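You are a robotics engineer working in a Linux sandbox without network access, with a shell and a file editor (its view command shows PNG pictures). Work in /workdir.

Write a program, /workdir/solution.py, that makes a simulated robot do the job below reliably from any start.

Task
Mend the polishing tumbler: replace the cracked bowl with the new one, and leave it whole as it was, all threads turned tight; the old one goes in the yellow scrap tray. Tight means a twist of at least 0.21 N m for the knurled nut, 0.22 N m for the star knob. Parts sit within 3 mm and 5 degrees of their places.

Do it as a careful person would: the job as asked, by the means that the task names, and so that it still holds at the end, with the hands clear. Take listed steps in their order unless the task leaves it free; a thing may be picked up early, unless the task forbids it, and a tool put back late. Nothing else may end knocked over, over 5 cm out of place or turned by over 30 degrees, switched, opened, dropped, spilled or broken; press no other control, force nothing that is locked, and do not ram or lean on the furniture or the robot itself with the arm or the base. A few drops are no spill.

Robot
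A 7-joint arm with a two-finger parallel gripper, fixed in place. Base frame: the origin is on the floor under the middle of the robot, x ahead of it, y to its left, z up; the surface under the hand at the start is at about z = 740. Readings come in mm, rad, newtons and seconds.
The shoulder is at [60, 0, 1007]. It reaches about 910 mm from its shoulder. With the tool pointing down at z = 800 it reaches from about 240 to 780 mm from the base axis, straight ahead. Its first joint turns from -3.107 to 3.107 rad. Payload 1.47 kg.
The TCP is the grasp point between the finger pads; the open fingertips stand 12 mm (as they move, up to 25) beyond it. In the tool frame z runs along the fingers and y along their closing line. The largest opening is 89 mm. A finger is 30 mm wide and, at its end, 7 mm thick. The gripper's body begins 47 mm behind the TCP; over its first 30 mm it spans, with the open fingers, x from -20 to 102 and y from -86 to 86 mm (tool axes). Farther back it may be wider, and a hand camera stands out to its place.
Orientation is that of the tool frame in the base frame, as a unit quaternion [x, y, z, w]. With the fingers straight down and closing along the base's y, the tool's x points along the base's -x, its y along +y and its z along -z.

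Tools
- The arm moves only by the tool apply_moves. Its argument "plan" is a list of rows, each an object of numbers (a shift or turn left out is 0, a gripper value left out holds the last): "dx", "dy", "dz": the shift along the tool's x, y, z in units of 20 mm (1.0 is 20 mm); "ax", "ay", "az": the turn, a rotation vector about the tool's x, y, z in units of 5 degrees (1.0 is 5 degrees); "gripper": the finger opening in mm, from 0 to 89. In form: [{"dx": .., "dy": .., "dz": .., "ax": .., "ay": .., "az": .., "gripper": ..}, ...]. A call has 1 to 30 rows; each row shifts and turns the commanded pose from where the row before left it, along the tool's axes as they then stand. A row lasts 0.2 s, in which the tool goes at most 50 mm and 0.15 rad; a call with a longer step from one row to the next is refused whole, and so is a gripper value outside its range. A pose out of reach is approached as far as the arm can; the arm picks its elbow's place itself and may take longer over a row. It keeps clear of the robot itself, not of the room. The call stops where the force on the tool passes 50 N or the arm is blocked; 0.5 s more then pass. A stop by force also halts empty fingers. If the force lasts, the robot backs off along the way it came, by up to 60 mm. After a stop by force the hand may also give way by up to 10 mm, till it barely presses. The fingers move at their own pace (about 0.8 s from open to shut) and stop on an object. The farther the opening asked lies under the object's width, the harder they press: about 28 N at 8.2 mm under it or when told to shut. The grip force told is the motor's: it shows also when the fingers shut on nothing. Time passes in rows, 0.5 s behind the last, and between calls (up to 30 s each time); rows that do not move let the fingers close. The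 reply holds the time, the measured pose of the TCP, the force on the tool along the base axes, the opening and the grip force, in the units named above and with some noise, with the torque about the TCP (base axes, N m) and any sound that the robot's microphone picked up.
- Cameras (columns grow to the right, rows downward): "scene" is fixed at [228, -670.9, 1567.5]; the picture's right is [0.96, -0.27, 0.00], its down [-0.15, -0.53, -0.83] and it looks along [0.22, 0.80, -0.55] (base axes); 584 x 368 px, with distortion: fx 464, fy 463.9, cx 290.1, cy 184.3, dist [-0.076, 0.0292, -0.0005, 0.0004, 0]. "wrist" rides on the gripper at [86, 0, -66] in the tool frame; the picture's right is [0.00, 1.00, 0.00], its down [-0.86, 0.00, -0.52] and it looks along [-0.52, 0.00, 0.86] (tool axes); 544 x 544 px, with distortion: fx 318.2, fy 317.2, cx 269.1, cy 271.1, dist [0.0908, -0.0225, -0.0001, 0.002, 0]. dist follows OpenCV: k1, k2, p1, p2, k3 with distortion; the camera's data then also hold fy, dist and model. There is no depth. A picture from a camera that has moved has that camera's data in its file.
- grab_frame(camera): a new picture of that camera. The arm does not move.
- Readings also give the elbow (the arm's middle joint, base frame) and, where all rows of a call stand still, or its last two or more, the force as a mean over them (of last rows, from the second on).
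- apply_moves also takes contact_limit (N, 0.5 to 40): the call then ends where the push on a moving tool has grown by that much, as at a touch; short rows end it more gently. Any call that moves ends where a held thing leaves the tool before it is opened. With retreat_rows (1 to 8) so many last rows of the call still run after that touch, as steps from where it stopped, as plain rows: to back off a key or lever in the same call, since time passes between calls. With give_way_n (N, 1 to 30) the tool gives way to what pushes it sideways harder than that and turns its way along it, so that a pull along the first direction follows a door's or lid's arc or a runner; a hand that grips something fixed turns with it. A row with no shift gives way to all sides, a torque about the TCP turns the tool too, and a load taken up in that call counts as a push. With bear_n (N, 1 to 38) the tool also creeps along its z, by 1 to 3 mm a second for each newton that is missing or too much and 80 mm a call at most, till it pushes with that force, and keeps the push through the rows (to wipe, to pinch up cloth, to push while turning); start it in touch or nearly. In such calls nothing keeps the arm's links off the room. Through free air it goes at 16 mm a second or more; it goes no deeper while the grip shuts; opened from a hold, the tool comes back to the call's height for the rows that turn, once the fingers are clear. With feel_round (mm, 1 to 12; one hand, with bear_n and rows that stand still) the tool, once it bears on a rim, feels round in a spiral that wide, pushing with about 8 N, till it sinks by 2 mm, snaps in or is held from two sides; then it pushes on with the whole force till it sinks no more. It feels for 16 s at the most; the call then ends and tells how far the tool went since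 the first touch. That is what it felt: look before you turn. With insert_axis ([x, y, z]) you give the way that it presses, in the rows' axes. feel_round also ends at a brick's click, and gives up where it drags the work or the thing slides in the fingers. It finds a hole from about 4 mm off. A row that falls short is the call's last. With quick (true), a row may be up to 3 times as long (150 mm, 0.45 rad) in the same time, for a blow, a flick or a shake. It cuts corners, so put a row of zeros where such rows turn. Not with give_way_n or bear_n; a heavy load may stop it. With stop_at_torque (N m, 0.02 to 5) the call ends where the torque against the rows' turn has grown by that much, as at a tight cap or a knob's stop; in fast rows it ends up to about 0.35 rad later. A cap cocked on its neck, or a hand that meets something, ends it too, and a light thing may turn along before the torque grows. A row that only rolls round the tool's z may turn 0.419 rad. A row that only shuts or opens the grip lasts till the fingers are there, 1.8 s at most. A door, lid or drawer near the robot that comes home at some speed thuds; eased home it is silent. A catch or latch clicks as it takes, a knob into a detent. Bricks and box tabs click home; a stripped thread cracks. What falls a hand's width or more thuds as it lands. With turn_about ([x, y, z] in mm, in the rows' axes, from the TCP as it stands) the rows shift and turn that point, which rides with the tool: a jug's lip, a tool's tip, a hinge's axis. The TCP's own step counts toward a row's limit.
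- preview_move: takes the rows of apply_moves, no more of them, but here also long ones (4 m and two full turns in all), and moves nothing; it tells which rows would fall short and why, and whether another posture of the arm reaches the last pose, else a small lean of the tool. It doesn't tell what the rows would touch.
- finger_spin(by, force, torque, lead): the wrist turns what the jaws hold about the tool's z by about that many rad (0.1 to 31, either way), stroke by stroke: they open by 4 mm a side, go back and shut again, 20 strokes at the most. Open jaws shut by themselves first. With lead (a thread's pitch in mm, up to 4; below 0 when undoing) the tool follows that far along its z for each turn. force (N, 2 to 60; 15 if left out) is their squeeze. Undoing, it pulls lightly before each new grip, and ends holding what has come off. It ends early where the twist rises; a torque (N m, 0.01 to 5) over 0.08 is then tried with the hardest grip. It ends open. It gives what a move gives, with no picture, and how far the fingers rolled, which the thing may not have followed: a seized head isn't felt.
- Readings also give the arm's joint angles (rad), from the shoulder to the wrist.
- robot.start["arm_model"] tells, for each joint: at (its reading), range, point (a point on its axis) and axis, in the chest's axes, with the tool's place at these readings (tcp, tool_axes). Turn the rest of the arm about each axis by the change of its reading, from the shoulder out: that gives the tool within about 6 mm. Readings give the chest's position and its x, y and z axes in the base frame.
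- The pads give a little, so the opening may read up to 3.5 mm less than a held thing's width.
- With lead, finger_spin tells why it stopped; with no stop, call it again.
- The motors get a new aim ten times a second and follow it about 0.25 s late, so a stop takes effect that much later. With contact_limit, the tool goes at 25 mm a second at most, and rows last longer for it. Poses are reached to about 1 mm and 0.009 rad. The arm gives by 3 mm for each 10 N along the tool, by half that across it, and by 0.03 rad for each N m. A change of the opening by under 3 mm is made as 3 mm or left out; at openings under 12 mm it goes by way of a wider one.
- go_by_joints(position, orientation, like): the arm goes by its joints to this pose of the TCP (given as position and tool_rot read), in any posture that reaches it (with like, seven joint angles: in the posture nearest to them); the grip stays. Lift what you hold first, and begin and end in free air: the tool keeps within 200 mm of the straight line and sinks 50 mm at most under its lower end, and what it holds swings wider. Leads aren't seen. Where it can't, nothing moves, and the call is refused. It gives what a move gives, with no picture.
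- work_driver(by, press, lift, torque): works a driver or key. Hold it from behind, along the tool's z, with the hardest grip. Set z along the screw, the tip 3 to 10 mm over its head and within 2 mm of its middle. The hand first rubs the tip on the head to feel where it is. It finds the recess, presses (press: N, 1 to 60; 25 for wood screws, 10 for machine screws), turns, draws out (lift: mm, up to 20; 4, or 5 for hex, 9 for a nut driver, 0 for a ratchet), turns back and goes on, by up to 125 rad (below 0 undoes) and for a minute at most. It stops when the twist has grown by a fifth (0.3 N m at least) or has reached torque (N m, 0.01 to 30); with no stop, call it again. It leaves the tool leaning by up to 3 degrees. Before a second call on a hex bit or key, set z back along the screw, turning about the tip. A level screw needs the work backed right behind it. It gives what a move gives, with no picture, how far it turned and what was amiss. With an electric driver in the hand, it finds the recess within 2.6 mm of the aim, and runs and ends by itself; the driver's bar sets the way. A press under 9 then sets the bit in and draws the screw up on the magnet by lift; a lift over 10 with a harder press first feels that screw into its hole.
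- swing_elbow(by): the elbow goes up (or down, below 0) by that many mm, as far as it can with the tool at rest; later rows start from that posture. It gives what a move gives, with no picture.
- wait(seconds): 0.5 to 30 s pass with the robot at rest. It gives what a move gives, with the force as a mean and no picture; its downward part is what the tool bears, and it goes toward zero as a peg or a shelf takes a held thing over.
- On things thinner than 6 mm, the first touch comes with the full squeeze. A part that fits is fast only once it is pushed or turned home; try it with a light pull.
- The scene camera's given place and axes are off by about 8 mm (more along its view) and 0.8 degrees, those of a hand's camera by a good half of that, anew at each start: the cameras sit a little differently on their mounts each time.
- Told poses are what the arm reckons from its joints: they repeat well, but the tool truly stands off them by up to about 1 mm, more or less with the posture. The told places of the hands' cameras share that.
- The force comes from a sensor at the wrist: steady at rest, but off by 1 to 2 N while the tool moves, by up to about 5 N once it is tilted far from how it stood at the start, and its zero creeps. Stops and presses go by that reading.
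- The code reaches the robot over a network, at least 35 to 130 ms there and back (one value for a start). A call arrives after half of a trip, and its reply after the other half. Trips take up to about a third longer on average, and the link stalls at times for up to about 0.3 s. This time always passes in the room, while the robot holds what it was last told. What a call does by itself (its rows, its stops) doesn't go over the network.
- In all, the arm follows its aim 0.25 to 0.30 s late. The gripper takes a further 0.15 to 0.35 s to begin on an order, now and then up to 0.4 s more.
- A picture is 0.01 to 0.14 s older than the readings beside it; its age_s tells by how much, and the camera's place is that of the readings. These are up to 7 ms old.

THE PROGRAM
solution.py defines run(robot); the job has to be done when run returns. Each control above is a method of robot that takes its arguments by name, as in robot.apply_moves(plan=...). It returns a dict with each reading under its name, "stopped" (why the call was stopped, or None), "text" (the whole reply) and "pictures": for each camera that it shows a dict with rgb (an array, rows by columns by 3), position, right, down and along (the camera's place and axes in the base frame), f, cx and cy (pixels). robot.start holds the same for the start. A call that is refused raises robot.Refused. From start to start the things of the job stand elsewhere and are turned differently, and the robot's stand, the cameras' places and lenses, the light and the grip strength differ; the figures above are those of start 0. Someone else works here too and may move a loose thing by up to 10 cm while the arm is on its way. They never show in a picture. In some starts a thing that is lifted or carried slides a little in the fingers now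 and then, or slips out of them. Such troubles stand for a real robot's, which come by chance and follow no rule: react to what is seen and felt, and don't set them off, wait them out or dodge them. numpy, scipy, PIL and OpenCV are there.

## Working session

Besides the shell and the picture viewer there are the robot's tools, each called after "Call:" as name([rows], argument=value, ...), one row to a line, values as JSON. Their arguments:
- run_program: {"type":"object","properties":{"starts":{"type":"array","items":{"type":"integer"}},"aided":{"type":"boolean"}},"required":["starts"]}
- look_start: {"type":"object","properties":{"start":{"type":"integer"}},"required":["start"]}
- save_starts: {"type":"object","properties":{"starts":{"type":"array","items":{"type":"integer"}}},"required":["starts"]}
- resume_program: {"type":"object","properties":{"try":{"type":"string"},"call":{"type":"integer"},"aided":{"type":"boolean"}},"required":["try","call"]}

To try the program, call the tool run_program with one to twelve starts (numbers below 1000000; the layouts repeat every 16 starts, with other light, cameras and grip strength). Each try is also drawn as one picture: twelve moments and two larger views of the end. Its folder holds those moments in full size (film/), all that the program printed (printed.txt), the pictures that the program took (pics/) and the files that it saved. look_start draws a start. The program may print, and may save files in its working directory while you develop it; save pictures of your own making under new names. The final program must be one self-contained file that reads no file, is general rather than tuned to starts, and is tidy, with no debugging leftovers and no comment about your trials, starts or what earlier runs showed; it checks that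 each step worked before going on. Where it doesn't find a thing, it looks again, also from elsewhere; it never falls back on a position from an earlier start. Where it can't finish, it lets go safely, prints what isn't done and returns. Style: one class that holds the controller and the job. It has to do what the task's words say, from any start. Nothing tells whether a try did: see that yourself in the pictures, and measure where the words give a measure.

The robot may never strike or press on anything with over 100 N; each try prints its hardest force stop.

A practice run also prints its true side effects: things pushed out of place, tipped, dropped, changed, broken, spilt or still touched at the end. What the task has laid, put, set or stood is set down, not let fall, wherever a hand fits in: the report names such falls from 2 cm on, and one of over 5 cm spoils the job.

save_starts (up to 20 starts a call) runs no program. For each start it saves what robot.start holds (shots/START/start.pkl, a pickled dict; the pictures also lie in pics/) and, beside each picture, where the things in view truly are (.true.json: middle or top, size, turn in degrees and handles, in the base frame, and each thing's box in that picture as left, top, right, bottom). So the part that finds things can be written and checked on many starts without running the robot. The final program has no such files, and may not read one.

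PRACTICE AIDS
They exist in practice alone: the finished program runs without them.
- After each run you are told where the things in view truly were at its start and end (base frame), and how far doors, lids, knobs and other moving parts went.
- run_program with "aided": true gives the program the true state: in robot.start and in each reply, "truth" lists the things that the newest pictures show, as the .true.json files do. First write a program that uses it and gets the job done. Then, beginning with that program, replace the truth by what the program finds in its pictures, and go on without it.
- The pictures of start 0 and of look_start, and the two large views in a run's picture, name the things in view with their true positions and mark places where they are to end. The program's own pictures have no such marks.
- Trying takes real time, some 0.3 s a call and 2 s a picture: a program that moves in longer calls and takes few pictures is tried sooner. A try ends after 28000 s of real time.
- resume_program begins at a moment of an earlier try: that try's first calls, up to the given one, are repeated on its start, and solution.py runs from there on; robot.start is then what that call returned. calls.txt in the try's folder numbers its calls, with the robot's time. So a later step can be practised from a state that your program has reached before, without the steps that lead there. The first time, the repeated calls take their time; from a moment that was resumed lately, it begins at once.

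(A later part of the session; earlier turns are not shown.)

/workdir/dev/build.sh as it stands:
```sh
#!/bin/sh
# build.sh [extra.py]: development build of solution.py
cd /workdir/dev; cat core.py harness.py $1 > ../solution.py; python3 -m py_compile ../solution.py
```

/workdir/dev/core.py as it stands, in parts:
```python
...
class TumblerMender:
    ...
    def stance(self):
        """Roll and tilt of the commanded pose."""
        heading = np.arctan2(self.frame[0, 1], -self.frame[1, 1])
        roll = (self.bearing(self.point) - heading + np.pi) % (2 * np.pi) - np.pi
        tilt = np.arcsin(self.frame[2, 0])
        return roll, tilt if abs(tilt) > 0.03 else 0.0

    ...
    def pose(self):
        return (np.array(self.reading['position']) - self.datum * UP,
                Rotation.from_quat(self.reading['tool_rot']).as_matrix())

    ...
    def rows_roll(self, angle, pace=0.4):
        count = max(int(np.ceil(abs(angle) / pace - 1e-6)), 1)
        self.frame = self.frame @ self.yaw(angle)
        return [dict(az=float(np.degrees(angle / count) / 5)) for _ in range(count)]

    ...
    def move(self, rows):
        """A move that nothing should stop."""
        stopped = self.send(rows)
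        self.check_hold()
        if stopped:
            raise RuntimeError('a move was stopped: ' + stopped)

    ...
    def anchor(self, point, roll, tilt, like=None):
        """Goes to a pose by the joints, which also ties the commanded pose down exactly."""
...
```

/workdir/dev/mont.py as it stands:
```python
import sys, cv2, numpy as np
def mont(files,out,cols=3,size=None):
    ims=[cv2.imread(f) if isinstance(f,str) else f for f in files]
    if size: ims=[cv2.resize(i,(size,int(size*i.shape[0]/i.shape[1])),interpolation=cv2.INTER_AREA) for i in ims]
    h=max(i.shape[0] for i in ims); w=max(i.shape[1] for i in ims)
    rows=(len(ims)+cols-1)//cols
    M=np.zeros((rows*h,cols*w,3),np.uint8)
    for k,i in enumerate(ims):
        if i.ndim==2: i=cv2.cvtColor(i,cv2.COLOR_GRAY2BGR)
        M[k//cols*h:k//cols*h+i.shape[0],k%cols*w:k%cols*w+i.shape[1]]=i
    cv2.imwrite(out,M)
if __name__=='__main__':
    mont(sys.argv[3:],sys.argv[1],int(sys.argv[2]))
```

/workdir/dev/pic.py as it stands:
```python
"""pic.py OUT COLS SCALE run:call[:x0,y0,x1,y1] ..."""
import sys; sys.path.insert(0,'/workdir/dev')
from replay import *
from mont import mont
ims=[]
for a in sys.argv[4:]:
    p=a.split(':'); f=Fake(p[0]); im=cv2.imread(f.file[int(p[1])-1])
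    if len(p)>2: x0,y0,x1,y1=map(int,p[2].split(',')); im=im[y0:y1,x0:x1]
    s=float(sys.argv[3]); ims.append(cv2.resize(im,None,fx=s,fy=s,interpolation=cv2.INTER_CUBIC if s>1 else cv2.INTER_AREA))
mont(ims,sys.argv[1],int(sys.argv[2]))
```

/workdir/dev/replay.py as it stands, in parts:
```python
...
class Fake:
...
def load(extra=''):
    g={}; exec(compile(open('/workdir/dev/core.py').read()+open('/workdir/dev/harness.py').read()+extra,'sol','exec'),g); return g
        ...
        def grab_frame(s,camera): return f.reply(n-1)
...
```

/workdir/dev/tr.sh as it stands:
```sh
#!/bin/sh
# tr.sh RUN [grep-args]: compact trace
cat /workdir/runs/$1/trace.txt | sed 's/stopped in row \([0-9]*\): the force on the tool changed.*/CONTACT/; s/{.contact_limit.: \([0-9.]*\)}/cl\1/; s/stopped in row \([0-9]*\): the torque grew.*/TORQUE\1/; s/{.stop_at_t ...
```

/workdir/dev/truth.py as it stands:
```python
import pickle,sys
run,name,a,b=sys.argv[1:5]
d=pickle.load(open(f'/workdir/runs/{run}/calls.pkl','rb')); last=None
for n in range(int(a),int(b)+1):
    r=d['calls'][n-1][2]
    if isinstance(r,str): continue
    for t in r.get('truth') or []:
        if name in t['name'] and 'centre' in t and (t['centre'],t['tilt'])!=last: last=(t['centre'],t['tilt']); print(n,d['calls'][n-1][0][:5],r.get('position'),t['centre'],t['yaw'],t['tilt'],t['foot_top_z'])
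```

```bash
cd /workdir/dev; python3 truth.py 016_start0 'tumbler base' 1 314; python3 truth.py 016_start0 'tray' 1 314; grep -n 'pic' ../runs/016_start0/trace.txt | tail -32 | awk '{printf "%s ", $2}'; echo; ./tr.sh 016_start0 150 | sed -n '175,235p'
```

```text
1 apply [293.9, 316.7, 1139.9] [509.0, 336.0, 843.0] -91.0 0 [740.0, 946.0]
233 apply [424.4, 231.3, 848.6] [509.0, 342.0, 846.0] -90.0 4 [738.0, 954.0]
235 apply [454.5, 216.1, 1030.2] [509.0, 335.0, 843.0] -90.0 0 [740.0, 946.0]
254 apply [423.8, 231.2, 848.8] [516.0, 336.0, 846.0] -89.0 3 [738.0, 955.0]
256 apply [454.3, 216.2, 1030.8] [511.0, 334.0, 843.0] -89.0 0 [740.0, 946.0]
285 apply [364.3, 274.8, 767.5] [511.0, 333.0, 843.0] -88.0 0 [740.0, 946.0]
296 apply [423.9, 232.0, 848.5] [518.0, 334.0, 846.0] -87.0 4 [738.0, 955.0]
298 apply [454.3, 216.2, 1031.3] [513.0, 332.0, 843.0] -87.0 0 [740.0, 946.0]
10 apply [458.6, 291.4, 1056.4] [560.0, 126.0, 752.0] -88.0 0 [740.0, 765.0]
139 apply [376.1, 213.6, 771.2] [561.0, 126.0, 752.0] -88.0 0 [740.0, 765.0]
160 apply [379.7, 209.2, 771.7] [561.0, 125.0, 752.0] -88.0 0 [740.0, 765.0]
202 apply [379.5, 209.2, 772.1] [562.0, 125.0, 752.0] -88.0 0 [740.0, 765.0]
#85 #103 #111 #118 #129 #131 #133 #150 #152 #154 #171 #173 #175 #192 #194 #196 #211 #214 #221 #232 #234 #236 #253 #255 #257 #274 #276 #278 #295 #297 #299 #314 
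  #115 apply1  t272.0 p[377.7,233.0,766.8] F[-0.4,0.1,0.3] Tz0.01 g37.7 j7 -0.812  
  #116 apply1  t272.8 p[377.8,233.7,781.5] F[-0.4,0.1,-0.2] Tz0.01 g37.7 j7 -0.834  
 choose (knob,arr,(([0.0,0.0,-26.5],0.00)),arr) -> {score=42.87 foot=[366.0,222.0,740.0] point=[366.0,222.0,766.5] roll=-1.80 tilt=0.00 offset=[0.0,0.
  #117 apply21  t277.9 p[365.5,221.7,817.6] F[-0.4,0.4,0.2] Tz0.01 g37.7 j7 -1.803  
  #118 pic
 spot (view,knob,[365.5,221.7,790.64],10) -> {foot=[364.8,221.66,790.64] score=0.99} 
 weigh_up (knob,view) -> None offset [0.5,0.49,-26.5]
  #119 apply1  t278.8 p[366.5,222.6,807.0] F[0.2,0.3,0.0] Tz0.01 g37.7 j7 -1.794  
  #120 apply1 cl4.0 t280.5 p[366.9,222.3,779.4] F[-0.1,0.0,0.1] Tz0.01 g37.7 j7 -1.768  
  #121 apply1 cl3.0 t281.9 p[367.1,222.1,766.5] F[0.0,0.0,0.4] Tz0.01 g37.7 j7 -1.752 CONTACT
 feel (756.50) -> True err [0.4,0.06,0.0]
  #122 apply1  t283.1 p[367.1,222.2,766.5] F[0.1,0.1,0.0] Tz0.01 g49.3 j7 -1.752  
  #123 apply2  t284.1 p[366.1,221.9,812.1] F[-0.1,0.4,-0.2] Tz0.01 g49.6 j7 -1.799  
  #124 apply2  t285.7 p[366.1,222.0,805.6] F[-0.3,0.4,-0.1] Tz0.01 g21.8 j7 -1.803  
  #125 apply1 cl3.0 t287.4 p[366.0,222.6,785.2] F[-0.5,0.3,1.4] Tz0.01 g21.8 j7 -1.782 CONTACT
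 feel (772.94) -> True err [0.0,0.6,0.0]
  #126 apply1  t288.2 p[365.5,222.2,810.3] F[0.1,0.1,0.0] Tz0.01 g21.8 j7 -1.806  
 touch_top (knob,[366.0,222.0,740.0]) -> 0.10 
  #127 apply1  t289.6 p[365.6,222.4,810.3] F[0.1,0.1,-0.1] Tz0.01 g49.6 j7 -1.806  
  #128 apply1  t290.4 p[366.7,222.0,812.6] F[-0.1,0.1,-0.4] Tz0.0 g49.6 j7 -1.808  
  #129 pic
  #130 apply3  t291.6 p[431.2,165.4,850.3] F[-0.1,0.0,0.2] Tz0.01 g49.6 j7 -1.806  
  #131 pic
  #132 apply5  t293.2 p[456.8,143.1,1030.6] F[0.0,-0.1,-0.3] Tz0.01 g49.3 j7 -1.819  
  #133 pic
  #134 apply7  t295.2 p[365.7,221.9,820.4] F[-0.3,0.1,0.0] Tz0.01 g49.6 j7 -1.812  
  #135 apply1  t296.0 p[366.1,221.7,820.8] F[-0.3,0.2,0.4] Tz0.01 g49.6 j7 -1.815  
  #136 apply9  t298.4 p[375.8,213.9,808.0] F[-0.7,-0.4,0.8] Tz-0.09 g49.6 j7 -2.691  
  #137 apply1  t299.2 p[376.4,213.9,782.8] F[-0.4,-0.1,1.1] Tz-0.04 g49.6 j7 -2.723  
  #138 go_by0  t300.0 p[375.5,213.9,782.3] F[-0.8,-0.2,1.1] Tz-0.08 g49.6 j7 -2.723  
  #139 apply1 cl3.0 t301.4 p[376.1,213.6,771.2] F[-1.2,-0.2,2.0] Tz-0.1 g49.6 j7 -2.735 CONTACT
 feel (766.99) -> True err [0.77,0.23,0.0]
  #140 apply1  t303.3 p[375.8,213.5,771.7] F[-0.6,-0.4,1.1] Tz-0.07 g37.7 j7 -2.73  
  #141 apply15  t306.9 p[350.0,233.7,788.5] F[0.0,0.0,-0.4] Tz0.01 g37.7 j7 -0.805  
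  #142 apply1 cl3.0 t308.5 p[350.2,234.1,772.5] F[0.3,0.3,0.0] Tz-0.04 g37.7 j7 -0.745 CONTACT
 feel (764.28) -> True err [-0.04,-0.2,0.0]
  #143 apply1  t309.6 p[350.1,233.9,772.5] F[0.1,0.1,-0.2] Tz-0.01 g49.6 j7 -0.745  
  #144 apply2  t310.6 p[349.8,234.0,817.3] F[-0.2,0.1,-0.6] Tz0.02 g49.6 j7 -0.915  
  #145 apply6  t313.2 p[365.9,222.1,806.1] F[-0.2,0.2,0.1] Tz0.0 g20.4 j7 -1.801  
  #146 apply1 cl3.0 t314.3 p[366.1,222.2,801.9] F[0.0,0.4,0.1] Tz0.0 g20.4 j7 -1.801 CONTACT
 feel (772.94) -> True err [0.1,0.2,0.0]
  #147 apply1  t315.1 p[365.4,221.9,810.4] F[-0.2,-0.1,0.1] Tz0.01 g20.4 j7 -1.803  
 touch_top (knob,[366.0,222.0,740.0]) -> 16.80 
  #148 apply1  t316.5 p[365.5,221.9,810.5] F[-0.2,0.0,0.1] Tz0.01 g49.6 j7 -1.803  
  #149 apply1  t317.3 p[365.9,221.9,812.4] F[-0.4,0.4,0.1] Tz0.0 g49.6 j7 -1.805  
  #150 pic
  #151 apply3  t318.5 p[431.0,164.8,850.6] F[0.1,0.2,0.3] Tz0.01 g49.6 j7 -1.798  
  #152 pic
  #153 apply5  t320.1 p[456.3,142.8,1030.6] F[-0.1,0.1,0.3] Tz0.01 g49.6 j7 -1.794  
  #154 pic
  #155 apply7  t322.3 p[365.8,221.8,820.4] F[0.1,0.2,0.2] Tz0.01 g49.6 j7 -1.808  
  #156 apply1  t323.1 p[366.1,221.6,820.7] F[-0.1,-0.1,0.1] Tz0.01 g49.6 j7 -1.81  
  #157 apply10  t325.7 p[380.5,208.4,807.6] F[-0.7,-0.7,1.2] Tz-0.12 g49.6 j7 -2.717  
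  #158 apply1  t326.4 p[380.2,208.4,782.7] F[-0.8,-0.3,1.2] Tz-0.1 g49.6 j7 -2.756  
  #159 go_by0  t327.2 p[380.1,208.5,782.6] F[-0.8,-0.3,1.2] Tz-0.09 g49.6 j7 -2.756  
  #160 apply1 cl3.0 t328.6 p[379.7,209.2,771.7] F[-0.6,-0.4,1.1] Tz-0.08 g49.6 j7 -2.768 CONTACT
 feel (766.99) -> True err [-0.07,0.37,0.0]
  #161 apply1  t330.3 p[379.7,209.2,771.8] F[-0.7,-0.3,0.9] Tz-0.08 g36.7 j7 -2.77  
  #162 apply15  t333.9 p[359.2,228.1,788.3] F[-0.1,0.1,-0.6] Tz0.0 g36.7 j7 -0.819  
  #163 apply1 cl3.0 t335.6 p[358.7,227.8,769.0] F[-0.9,0.0,0.6] Tz0.01 g36.7 j7 -0.757 CONTACT
 feel (764.28) -> True err [-0.37,0.07,0.0]
```

```bash
cd /workdir/dev; ls ../runs/016_start0/film; grep -n 'cl3.0' ../runs/016_start0/trace.txt >/dev/null; ./tr.sh 016_start0 130 | grep -E 'cl3.0' | tail -27; python3 pic.py /tmp/a.png 8 1.0 $(for n in 129 150 171 192 232 253 274 295; do echo 016_start0:$n:192,250,352,410; done) $(for n in 131 152 173 194 234 255 276 297; do echo 016_start0:$n:192,10,352,170; done) $(for n in 133 154 175 196 236 257 278 299; do echo 016_start0:$n:192,0,352,160; done)
```

```text
00_0s.png
01_26s.png
02_53s.png
03_83s.png
04_111s.png
05_141s.png
06_168s.png
07_221s.png
08_282s.png
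09_354s.png
10_439s.png
11_537s.png
  #125 apply1 cl3.0 t287.4 p[366.0,222.6,785.2] F[-0.5,0.3,1.4] Tz0.01 g21.8 j7 -1.782 CONTACT
  #139 apply1 cl3.0 t301.4 p[376.1,213.6,771.2] F[-1.2,-0.2,2.0] Tz-0.1 g49.6 j7 -2.735 CONTACT
  #142 apply1 cl3.0 t308.5 p[350.2,234.1,772.5] F[0.3,0.3,0.0] Tz-0.04 g37.7 j7 -0.745 CONTACT
  #146 apply1 cl3.0 t314.3 p[366.1,222.2,801.9] F[0.0,0.4,0.1] Tz0.0 g20.4 j7 -1.801 CONTACT
  #160 apply1 cl3.0 t328.6 p[379.7,209.2,771.7] F[-0.6,-0.4,1.1] Tz-0.08 g49.6 j7 -2.768 CONTACT
  #163 apply1 cl3.0 t335.6 p[358.7,227.8,769.0] F[-0.9,0.0,0.6] Tz0.01 g36.7 j7 -0.757 CONTACT
  #167 apply1 cl3.0 t342.4 p[366.0,221.8,778.6] F[-0.4,0.2,0.9] Tz0.01 g20.7 j7 -1.817 CONTACT
  #181 apply1 cl3.0 t356.6 p[375.1,213.5,771.5] F[-0.9,-0.2,1.1] Tz-0.09 g49.0 j7 -2.803 CONTACT
  #184 apply1 cl3.0 t363.4 p[350.0,234.3,769.1] F[-0.2,-0.1,0.2] Tz0.0 g36.7 j7 -0.77 CONTACT
  #188 apply1 cl3.0 t369.5 p[365.8,221.9,798.7] F[-0.3,0.1,-0.2] Tz0.01 g20.7 j7 -1.805 CONTACT
  #202 apply1 cl3.0 t383.8 p[379.5,209.2,772.1] F[-0.6,-0.4,1.0] Tz-0.08 g50.0 j7 -2.82 CONTACT
  #205 apply1 cl3.0 t390.5 p[359.2,227.9,768.8] F[-0.2,0.1,0.2] Tz0.0 g37.7 j7 -0.777 CONTACT
  #209 apply1 cl3.0 t397.2 p[366.0,222.1,785.3] F[-0.3,-0.2,0.9] Tz0.01 g20.4 j7 -1.822 CONTACT
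  #224 apply1 cl3.0 t421.4 p[354.9,283.0,766.1] F[-0.4,-0.1,0.6] Tz0.01 g27.2 j7 -1.733 CONTACT
  #228 apply1 cl3.0 t426.7 p[353.9,281.7,781.2] F[0.1,0.1,1.0] Tz0.01 g21.1 j7 -1.747 CONTACT
  #242 apply1 cl3.0 t440.7 p[364.0,274.9,767.8] F[-0.8,-0.2,0.8] Tz-0.07 g39.1 j7 -2.653  
  #245 apply1 cl3.0 t447.3 p[336.6,292.4,769.4] F[-0.6,-0.2,0.2] Tz0.02 g27.2 j7 -0.784 CONTACT
  #249 apply1 cl3.0 t454.0 p[354.4,282.2,786.5] F[-0.1,0.1,0.4] Tz0.0 g20.4 j7 -1.78 CONTACT
  #263 apply1 cl3.0 t468.3 p[367.5,272.2,769.4] F[-0.9,-0.6,0.8] Tz-0.12 g39.4 j7 -2.691 CONTACT
  #266 apply1 cl3.0 t475.1 p[342.8,288.1,769.6] F[0.1,-0.4,0.3] Tz0.0 g27.2 j7 -0.803 CONTACT
  #270 apply1 cl3.0 t482.0 p[354.3,281.6,776.2] F[-0.3,-0.4,0.9] Tz0.01 g21.8 j7 -1.799 CONTACT
  #284 apply1 cl3.0 t495.8 p[364.3,274.7,767.5] F[-0.9,-0.6,0.9] Tz-0.12 g39.1 j7 -2.721  
  #287 apply1 cl3.0 t502.3 p[336.3,291.9,769.3] F[-0.3,0.0,-0.4] Tz0.01 g27.2 j7 -0.817 CONTACT
  #291 apply1 cl3.0 t508.6 p[354.2,281.9,791.0] F[-0.7,0.0,0.6] Tz0.01 g20.4 j7 -1.813 CONTACT
  #305 apply1 cl3.0 t522.7 p[367.8,272.6,769.4] F[-1.0,-0.3,1.1] Tz-0.1 g39.4 j7 -2.738 CONTACT
  #308 apply1 cl3.0 t529.2 p[343.3,288.9,769.4] F[-0.5,0.1,-0.5] Tz0.0 g27.2 j7 -0.829 CONTACT
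  #312 apply1 cl3.0 t535.9 p[354.0,281.2,781.2] F[-0.8,0.0,0.5] Tz0.0 g21.8 j7 -1.827 CONTACT
```

View /tmp/a.png

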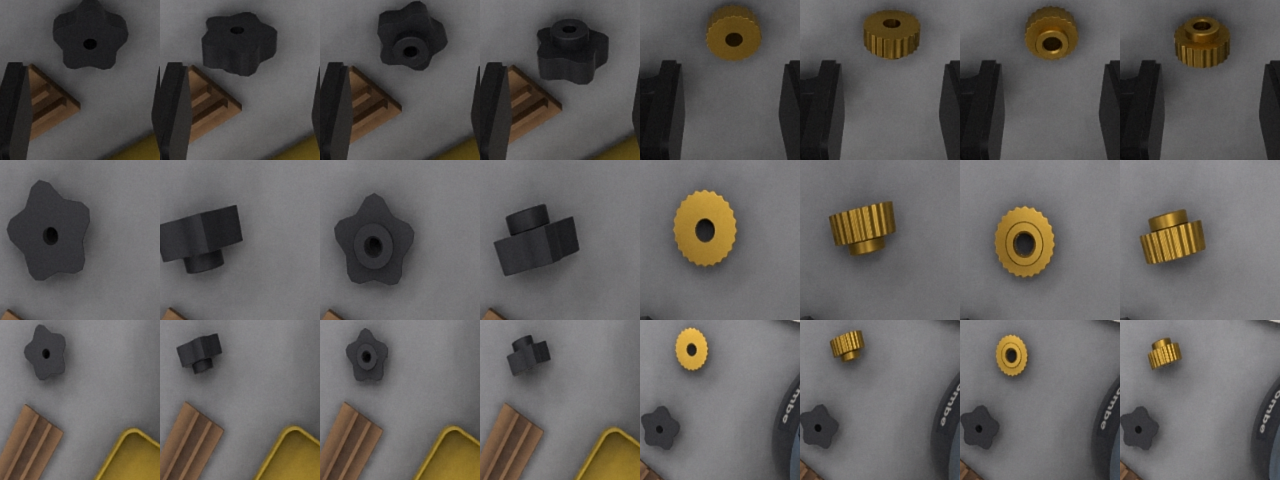

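View /workdir/runs/016_start0/film.png

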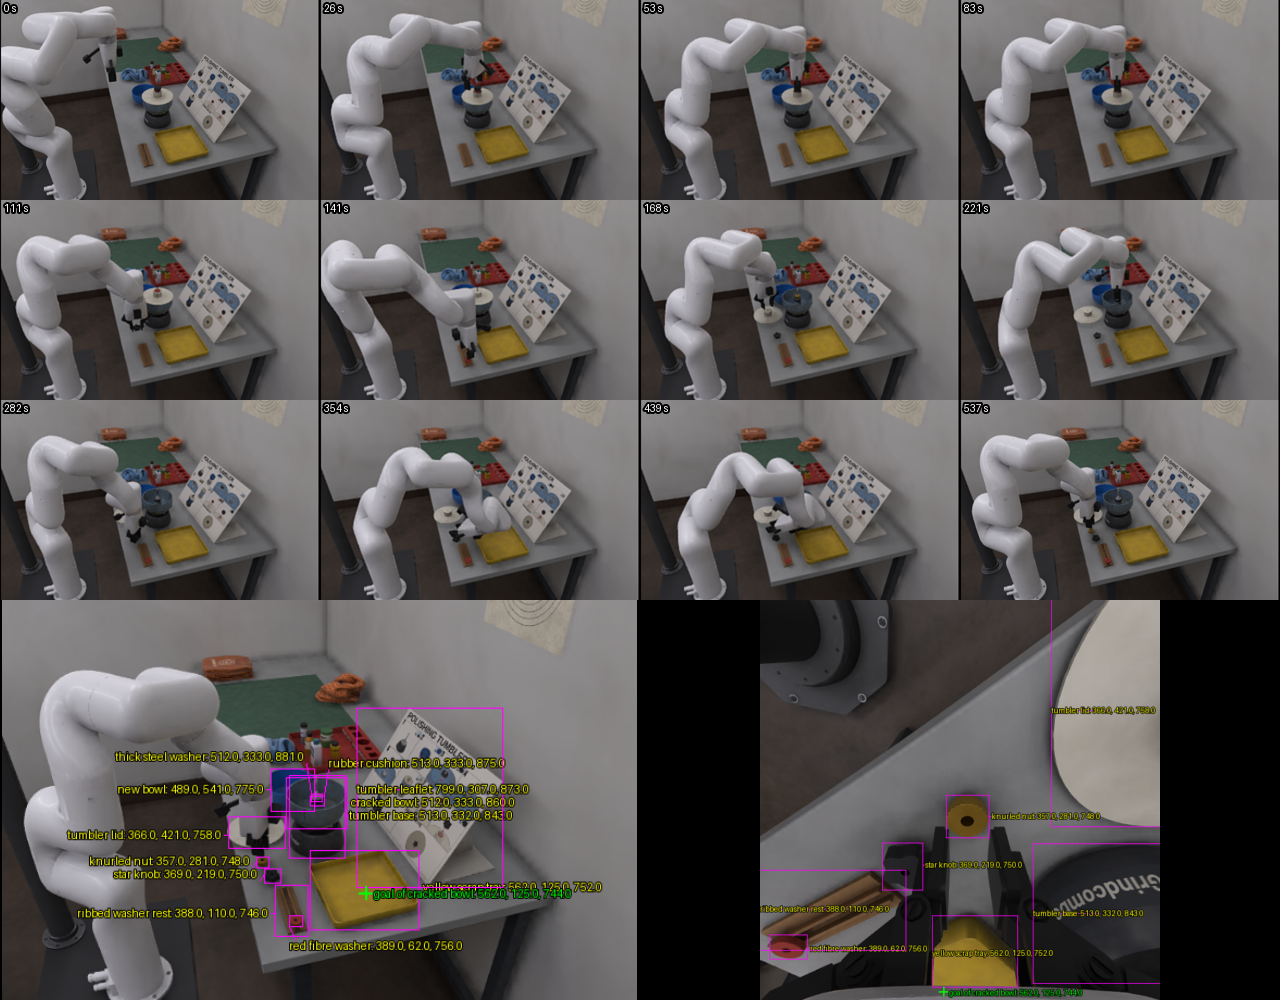

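```bash
cd /workdir/dev; python3 - <<'EOF'
import cv2,numpy as np
ims=[cv2.imread(f'/workdir/runs/016_start0/film/{n}') for n in ('09_354s.png','10_439s.png')]
print(ims[0].shape)
h,w=ims[0].shape[:2]
ims=[cv2.resize(im[int(h*.28):int(h*.85),int(w*.28):int(w*.72)],None,fx=2.4*584/w,fy=2.4*584/w,interpolation=cv2.INTER_CUBIC) for im in ims]
cv2.imwrite('/tmp/a.png',np.hstack(ims))
EOF
python3 - <<'EOF'
import pickle
d=pickle.load(open('/workdir/runs/016_start0/calls.pkl','rb'))
for n in (136,137,138,139,140,160,242,263): r=d['calls'][n-1][2]; print(n,r['position'],r['ft_force'],r['ft_torque'],r['joint angles'],r['elbow'])
EOF
```

```text
(400, 640, 3)
136 [375.8, 213.9, 808.0] [-0.7, -0.4, 0.8] [-0.04, -0.11, -0.09] [0.082, 0.49, 0.084, 2.098, 0.731, 1.405, -2.691] [243.1, 19.0, 1241.0]
137 [376.4, 213.9, 782.8] [-0.4, -0.1, 1.1] [-0.08, -0.13, -0.04] [0.082, 0.557, 0.087, 2.084, 0.735, 1.363, -2.723] [257.9, 21.0, 1228.1]
138 [375.5, 213.9, 782.3] [-0.8, -0.2, 1.1] [-0.06, -0.14, -0.08] [0.082, 0.555, 0.087, 2.087, 0.735, 1.361, -2.723] [258.0, 21.0, 1229.0]
139 [376.1, 213.6, 771.2] [-1.2, -0.2, 2.0] [-0.11, -0.22, -0.1] [0.082, 0.581, 0.091, 2.08, 0.735, 1.339, -2.735] [263.0, 21.1, 1223.2]
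140 [375.8, 213.5, 771.7] [-0.6, -0.4, 1.1] [-0.04, -0.11, -0.07] [0.08, 0.583, 0.091, 2.079, 0.733, 1.344, -2.73] [264.1, 21.0, 1222.9]
160 [379.7, 209.2, 771.7] [-0.6, -0.4, 1.1] [-0.07, -0.12, -0.08] [0.197, 0.583, -0.049, 2.07, 0.791, 1.388, -2.768] [261.2, 38.0, 1223.0]
242 [364.0, 274.9, 767.8] [-0.8, -0.2, 0.8] [-0.05, -0.11, -0.07] [0.141, 0.66, 0.204, 1.977, 0.689, 1.325, -2.653] [277.0, 40.9, 1206.9]
263 [367.5, 272.2, 769.4] [-0.9, -0.6, 0.8] [-0.01, -0.11, -0.12] [0.236, 0.646, 0.091, 1.972, 0.744, 1.365, -2.691] [271.0, 55.8, 1209.1]
```

View /tmp/a.png

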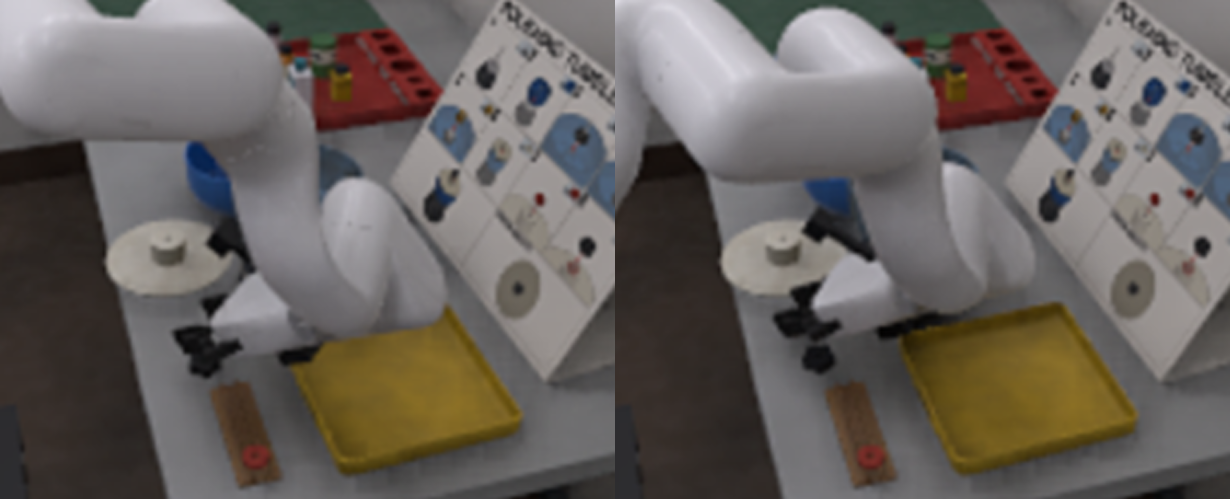

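```bash
cd /workdir/dev; cat > x_hand.py <<'EOF'

def job(m):
    P=np.array([380.,-150,1100])
    m.anchor(P,0.0,0.0,like=[0.0, 0.1, 0.0, 1.2, 0.0, 1.6, 0.0])
    for roll in (-0.15,1.42,-1.72):
        m.move(m.rows_roll(roll-m.stance()[0])+[dict(gripper=40.0)])
        m.robot.grab_frame(camera='scene')
EOF
./build.sh x_hand.py
```

```text
(no output)
```

Call:
run_program(starts=[0], aided=true)

```text
start 0: the program ran to its end; ended at 9 s after 7 calls; force stops 0; side effects: none; picture: runs/017_start0/film.png
truly, at the start (base frame, mm): tumbler base middle [509.0, 336.0, 843.0], turned -91.0 degrees; new bowl middle [489.0, 541.0, 775.0], turned -52.0 degrees; tumbler lid middle [509.0, 336.0, 907.0], turned -91.0 degrees; red fibre washer middle [509.0, 336.0, 928.0], turned -91.0 degrees; star knob middle [509.0, 336.0, 941.0], turned -91.0 degrees; cracked bowl middle [509.0, 336.0, 860.0], turned -91.0 degrees; yellow scrap tray top [560.0, 126.0, 744.0], turned 92.0 degrees; ribbed washer rest middle [388.0, 110.0, 746.0], turned -90.0 degrees
truly, at the end (base frame, mm): tumbler base middle [509.0, 336.0, 843.0], turned -91.0 degrees; new bowl middle [489.0, 541.0, 775.0], turned -52.0 degrees; yellow scrap tray top [560.0, 126.0, 744.0], turned 92.0 degrees; ribbed washer rest middle [388.0, 110.0, 746.0], turned -90.0 degrees
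t 9.1 calls 7
```

```bash
cd /workdir/dev; python3 - <<'EOF'
import pickle,glob,cv2,numpy as np
from scipy.spatial.transform import Rotation
d=sorted(glob.glob('/workdir/runs/017_start0'))[0]
c=pickle.load(open(d+'/calls.pkl','rb'))['calls']
files=sorted(glob.glob(d+'/pics/*_scene.png'))[-3:]
idx=[i for i,x in enumerate(c) if x[0]=='grab_frame']
out=[]
for f,i,plane in zip(files,idx,(0,1,1)):
    p=c[i][2]['pictures']['scene']; r=c[i-1][2]
    R=Rotation.from_quat(r['tool_rot']).as_matrix(); T=np.array(r['position'])
    u,v=np.meshgrid(np.arange(-140,140,0.66),np.arange(-260,40,0.66))
    P=T+u[...,None]*R[:,plane]+v[...,None]*R[:,2]
    A=np.array([p[k] for k in('right','down','along')]); L=(P-p['position'])@A.T
    K=np.array([[p['f'],0,p['cx']],[0,p['fy'],p['cy']],[0,0,1]])
    px=cv2.projectPoints(L.reshape(-1,3),np.zeros(3),np.zeros(3),K,np.array(p['dist']))[0].reshape(*u.shape,2).astype(np.float32)
    im=cv2.remap(cv2.imread(f),px,None,cv2.INTER_CUBIC)
    for x in range(-120,121,40): X=int((x+140)/.66); cv2.line(im,(X,0),(X,999),(0,200,0),1); cv2.putText(im,str(x),(X+2,12),0,.35,(0,0,255))
    for z in range(-240,1,40): Y=int((z+260)/.66); cv2.line(im,(0,Y),(999,Y),(0,200,0),1); cv2.putText(im,str(z),(2,Y-2),0,.35,(0,0,255))
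    out.append(im)
cv2.imwrite('/tmp/a.png',np.hstack(out))
EOF
```

```text
(no output)
```

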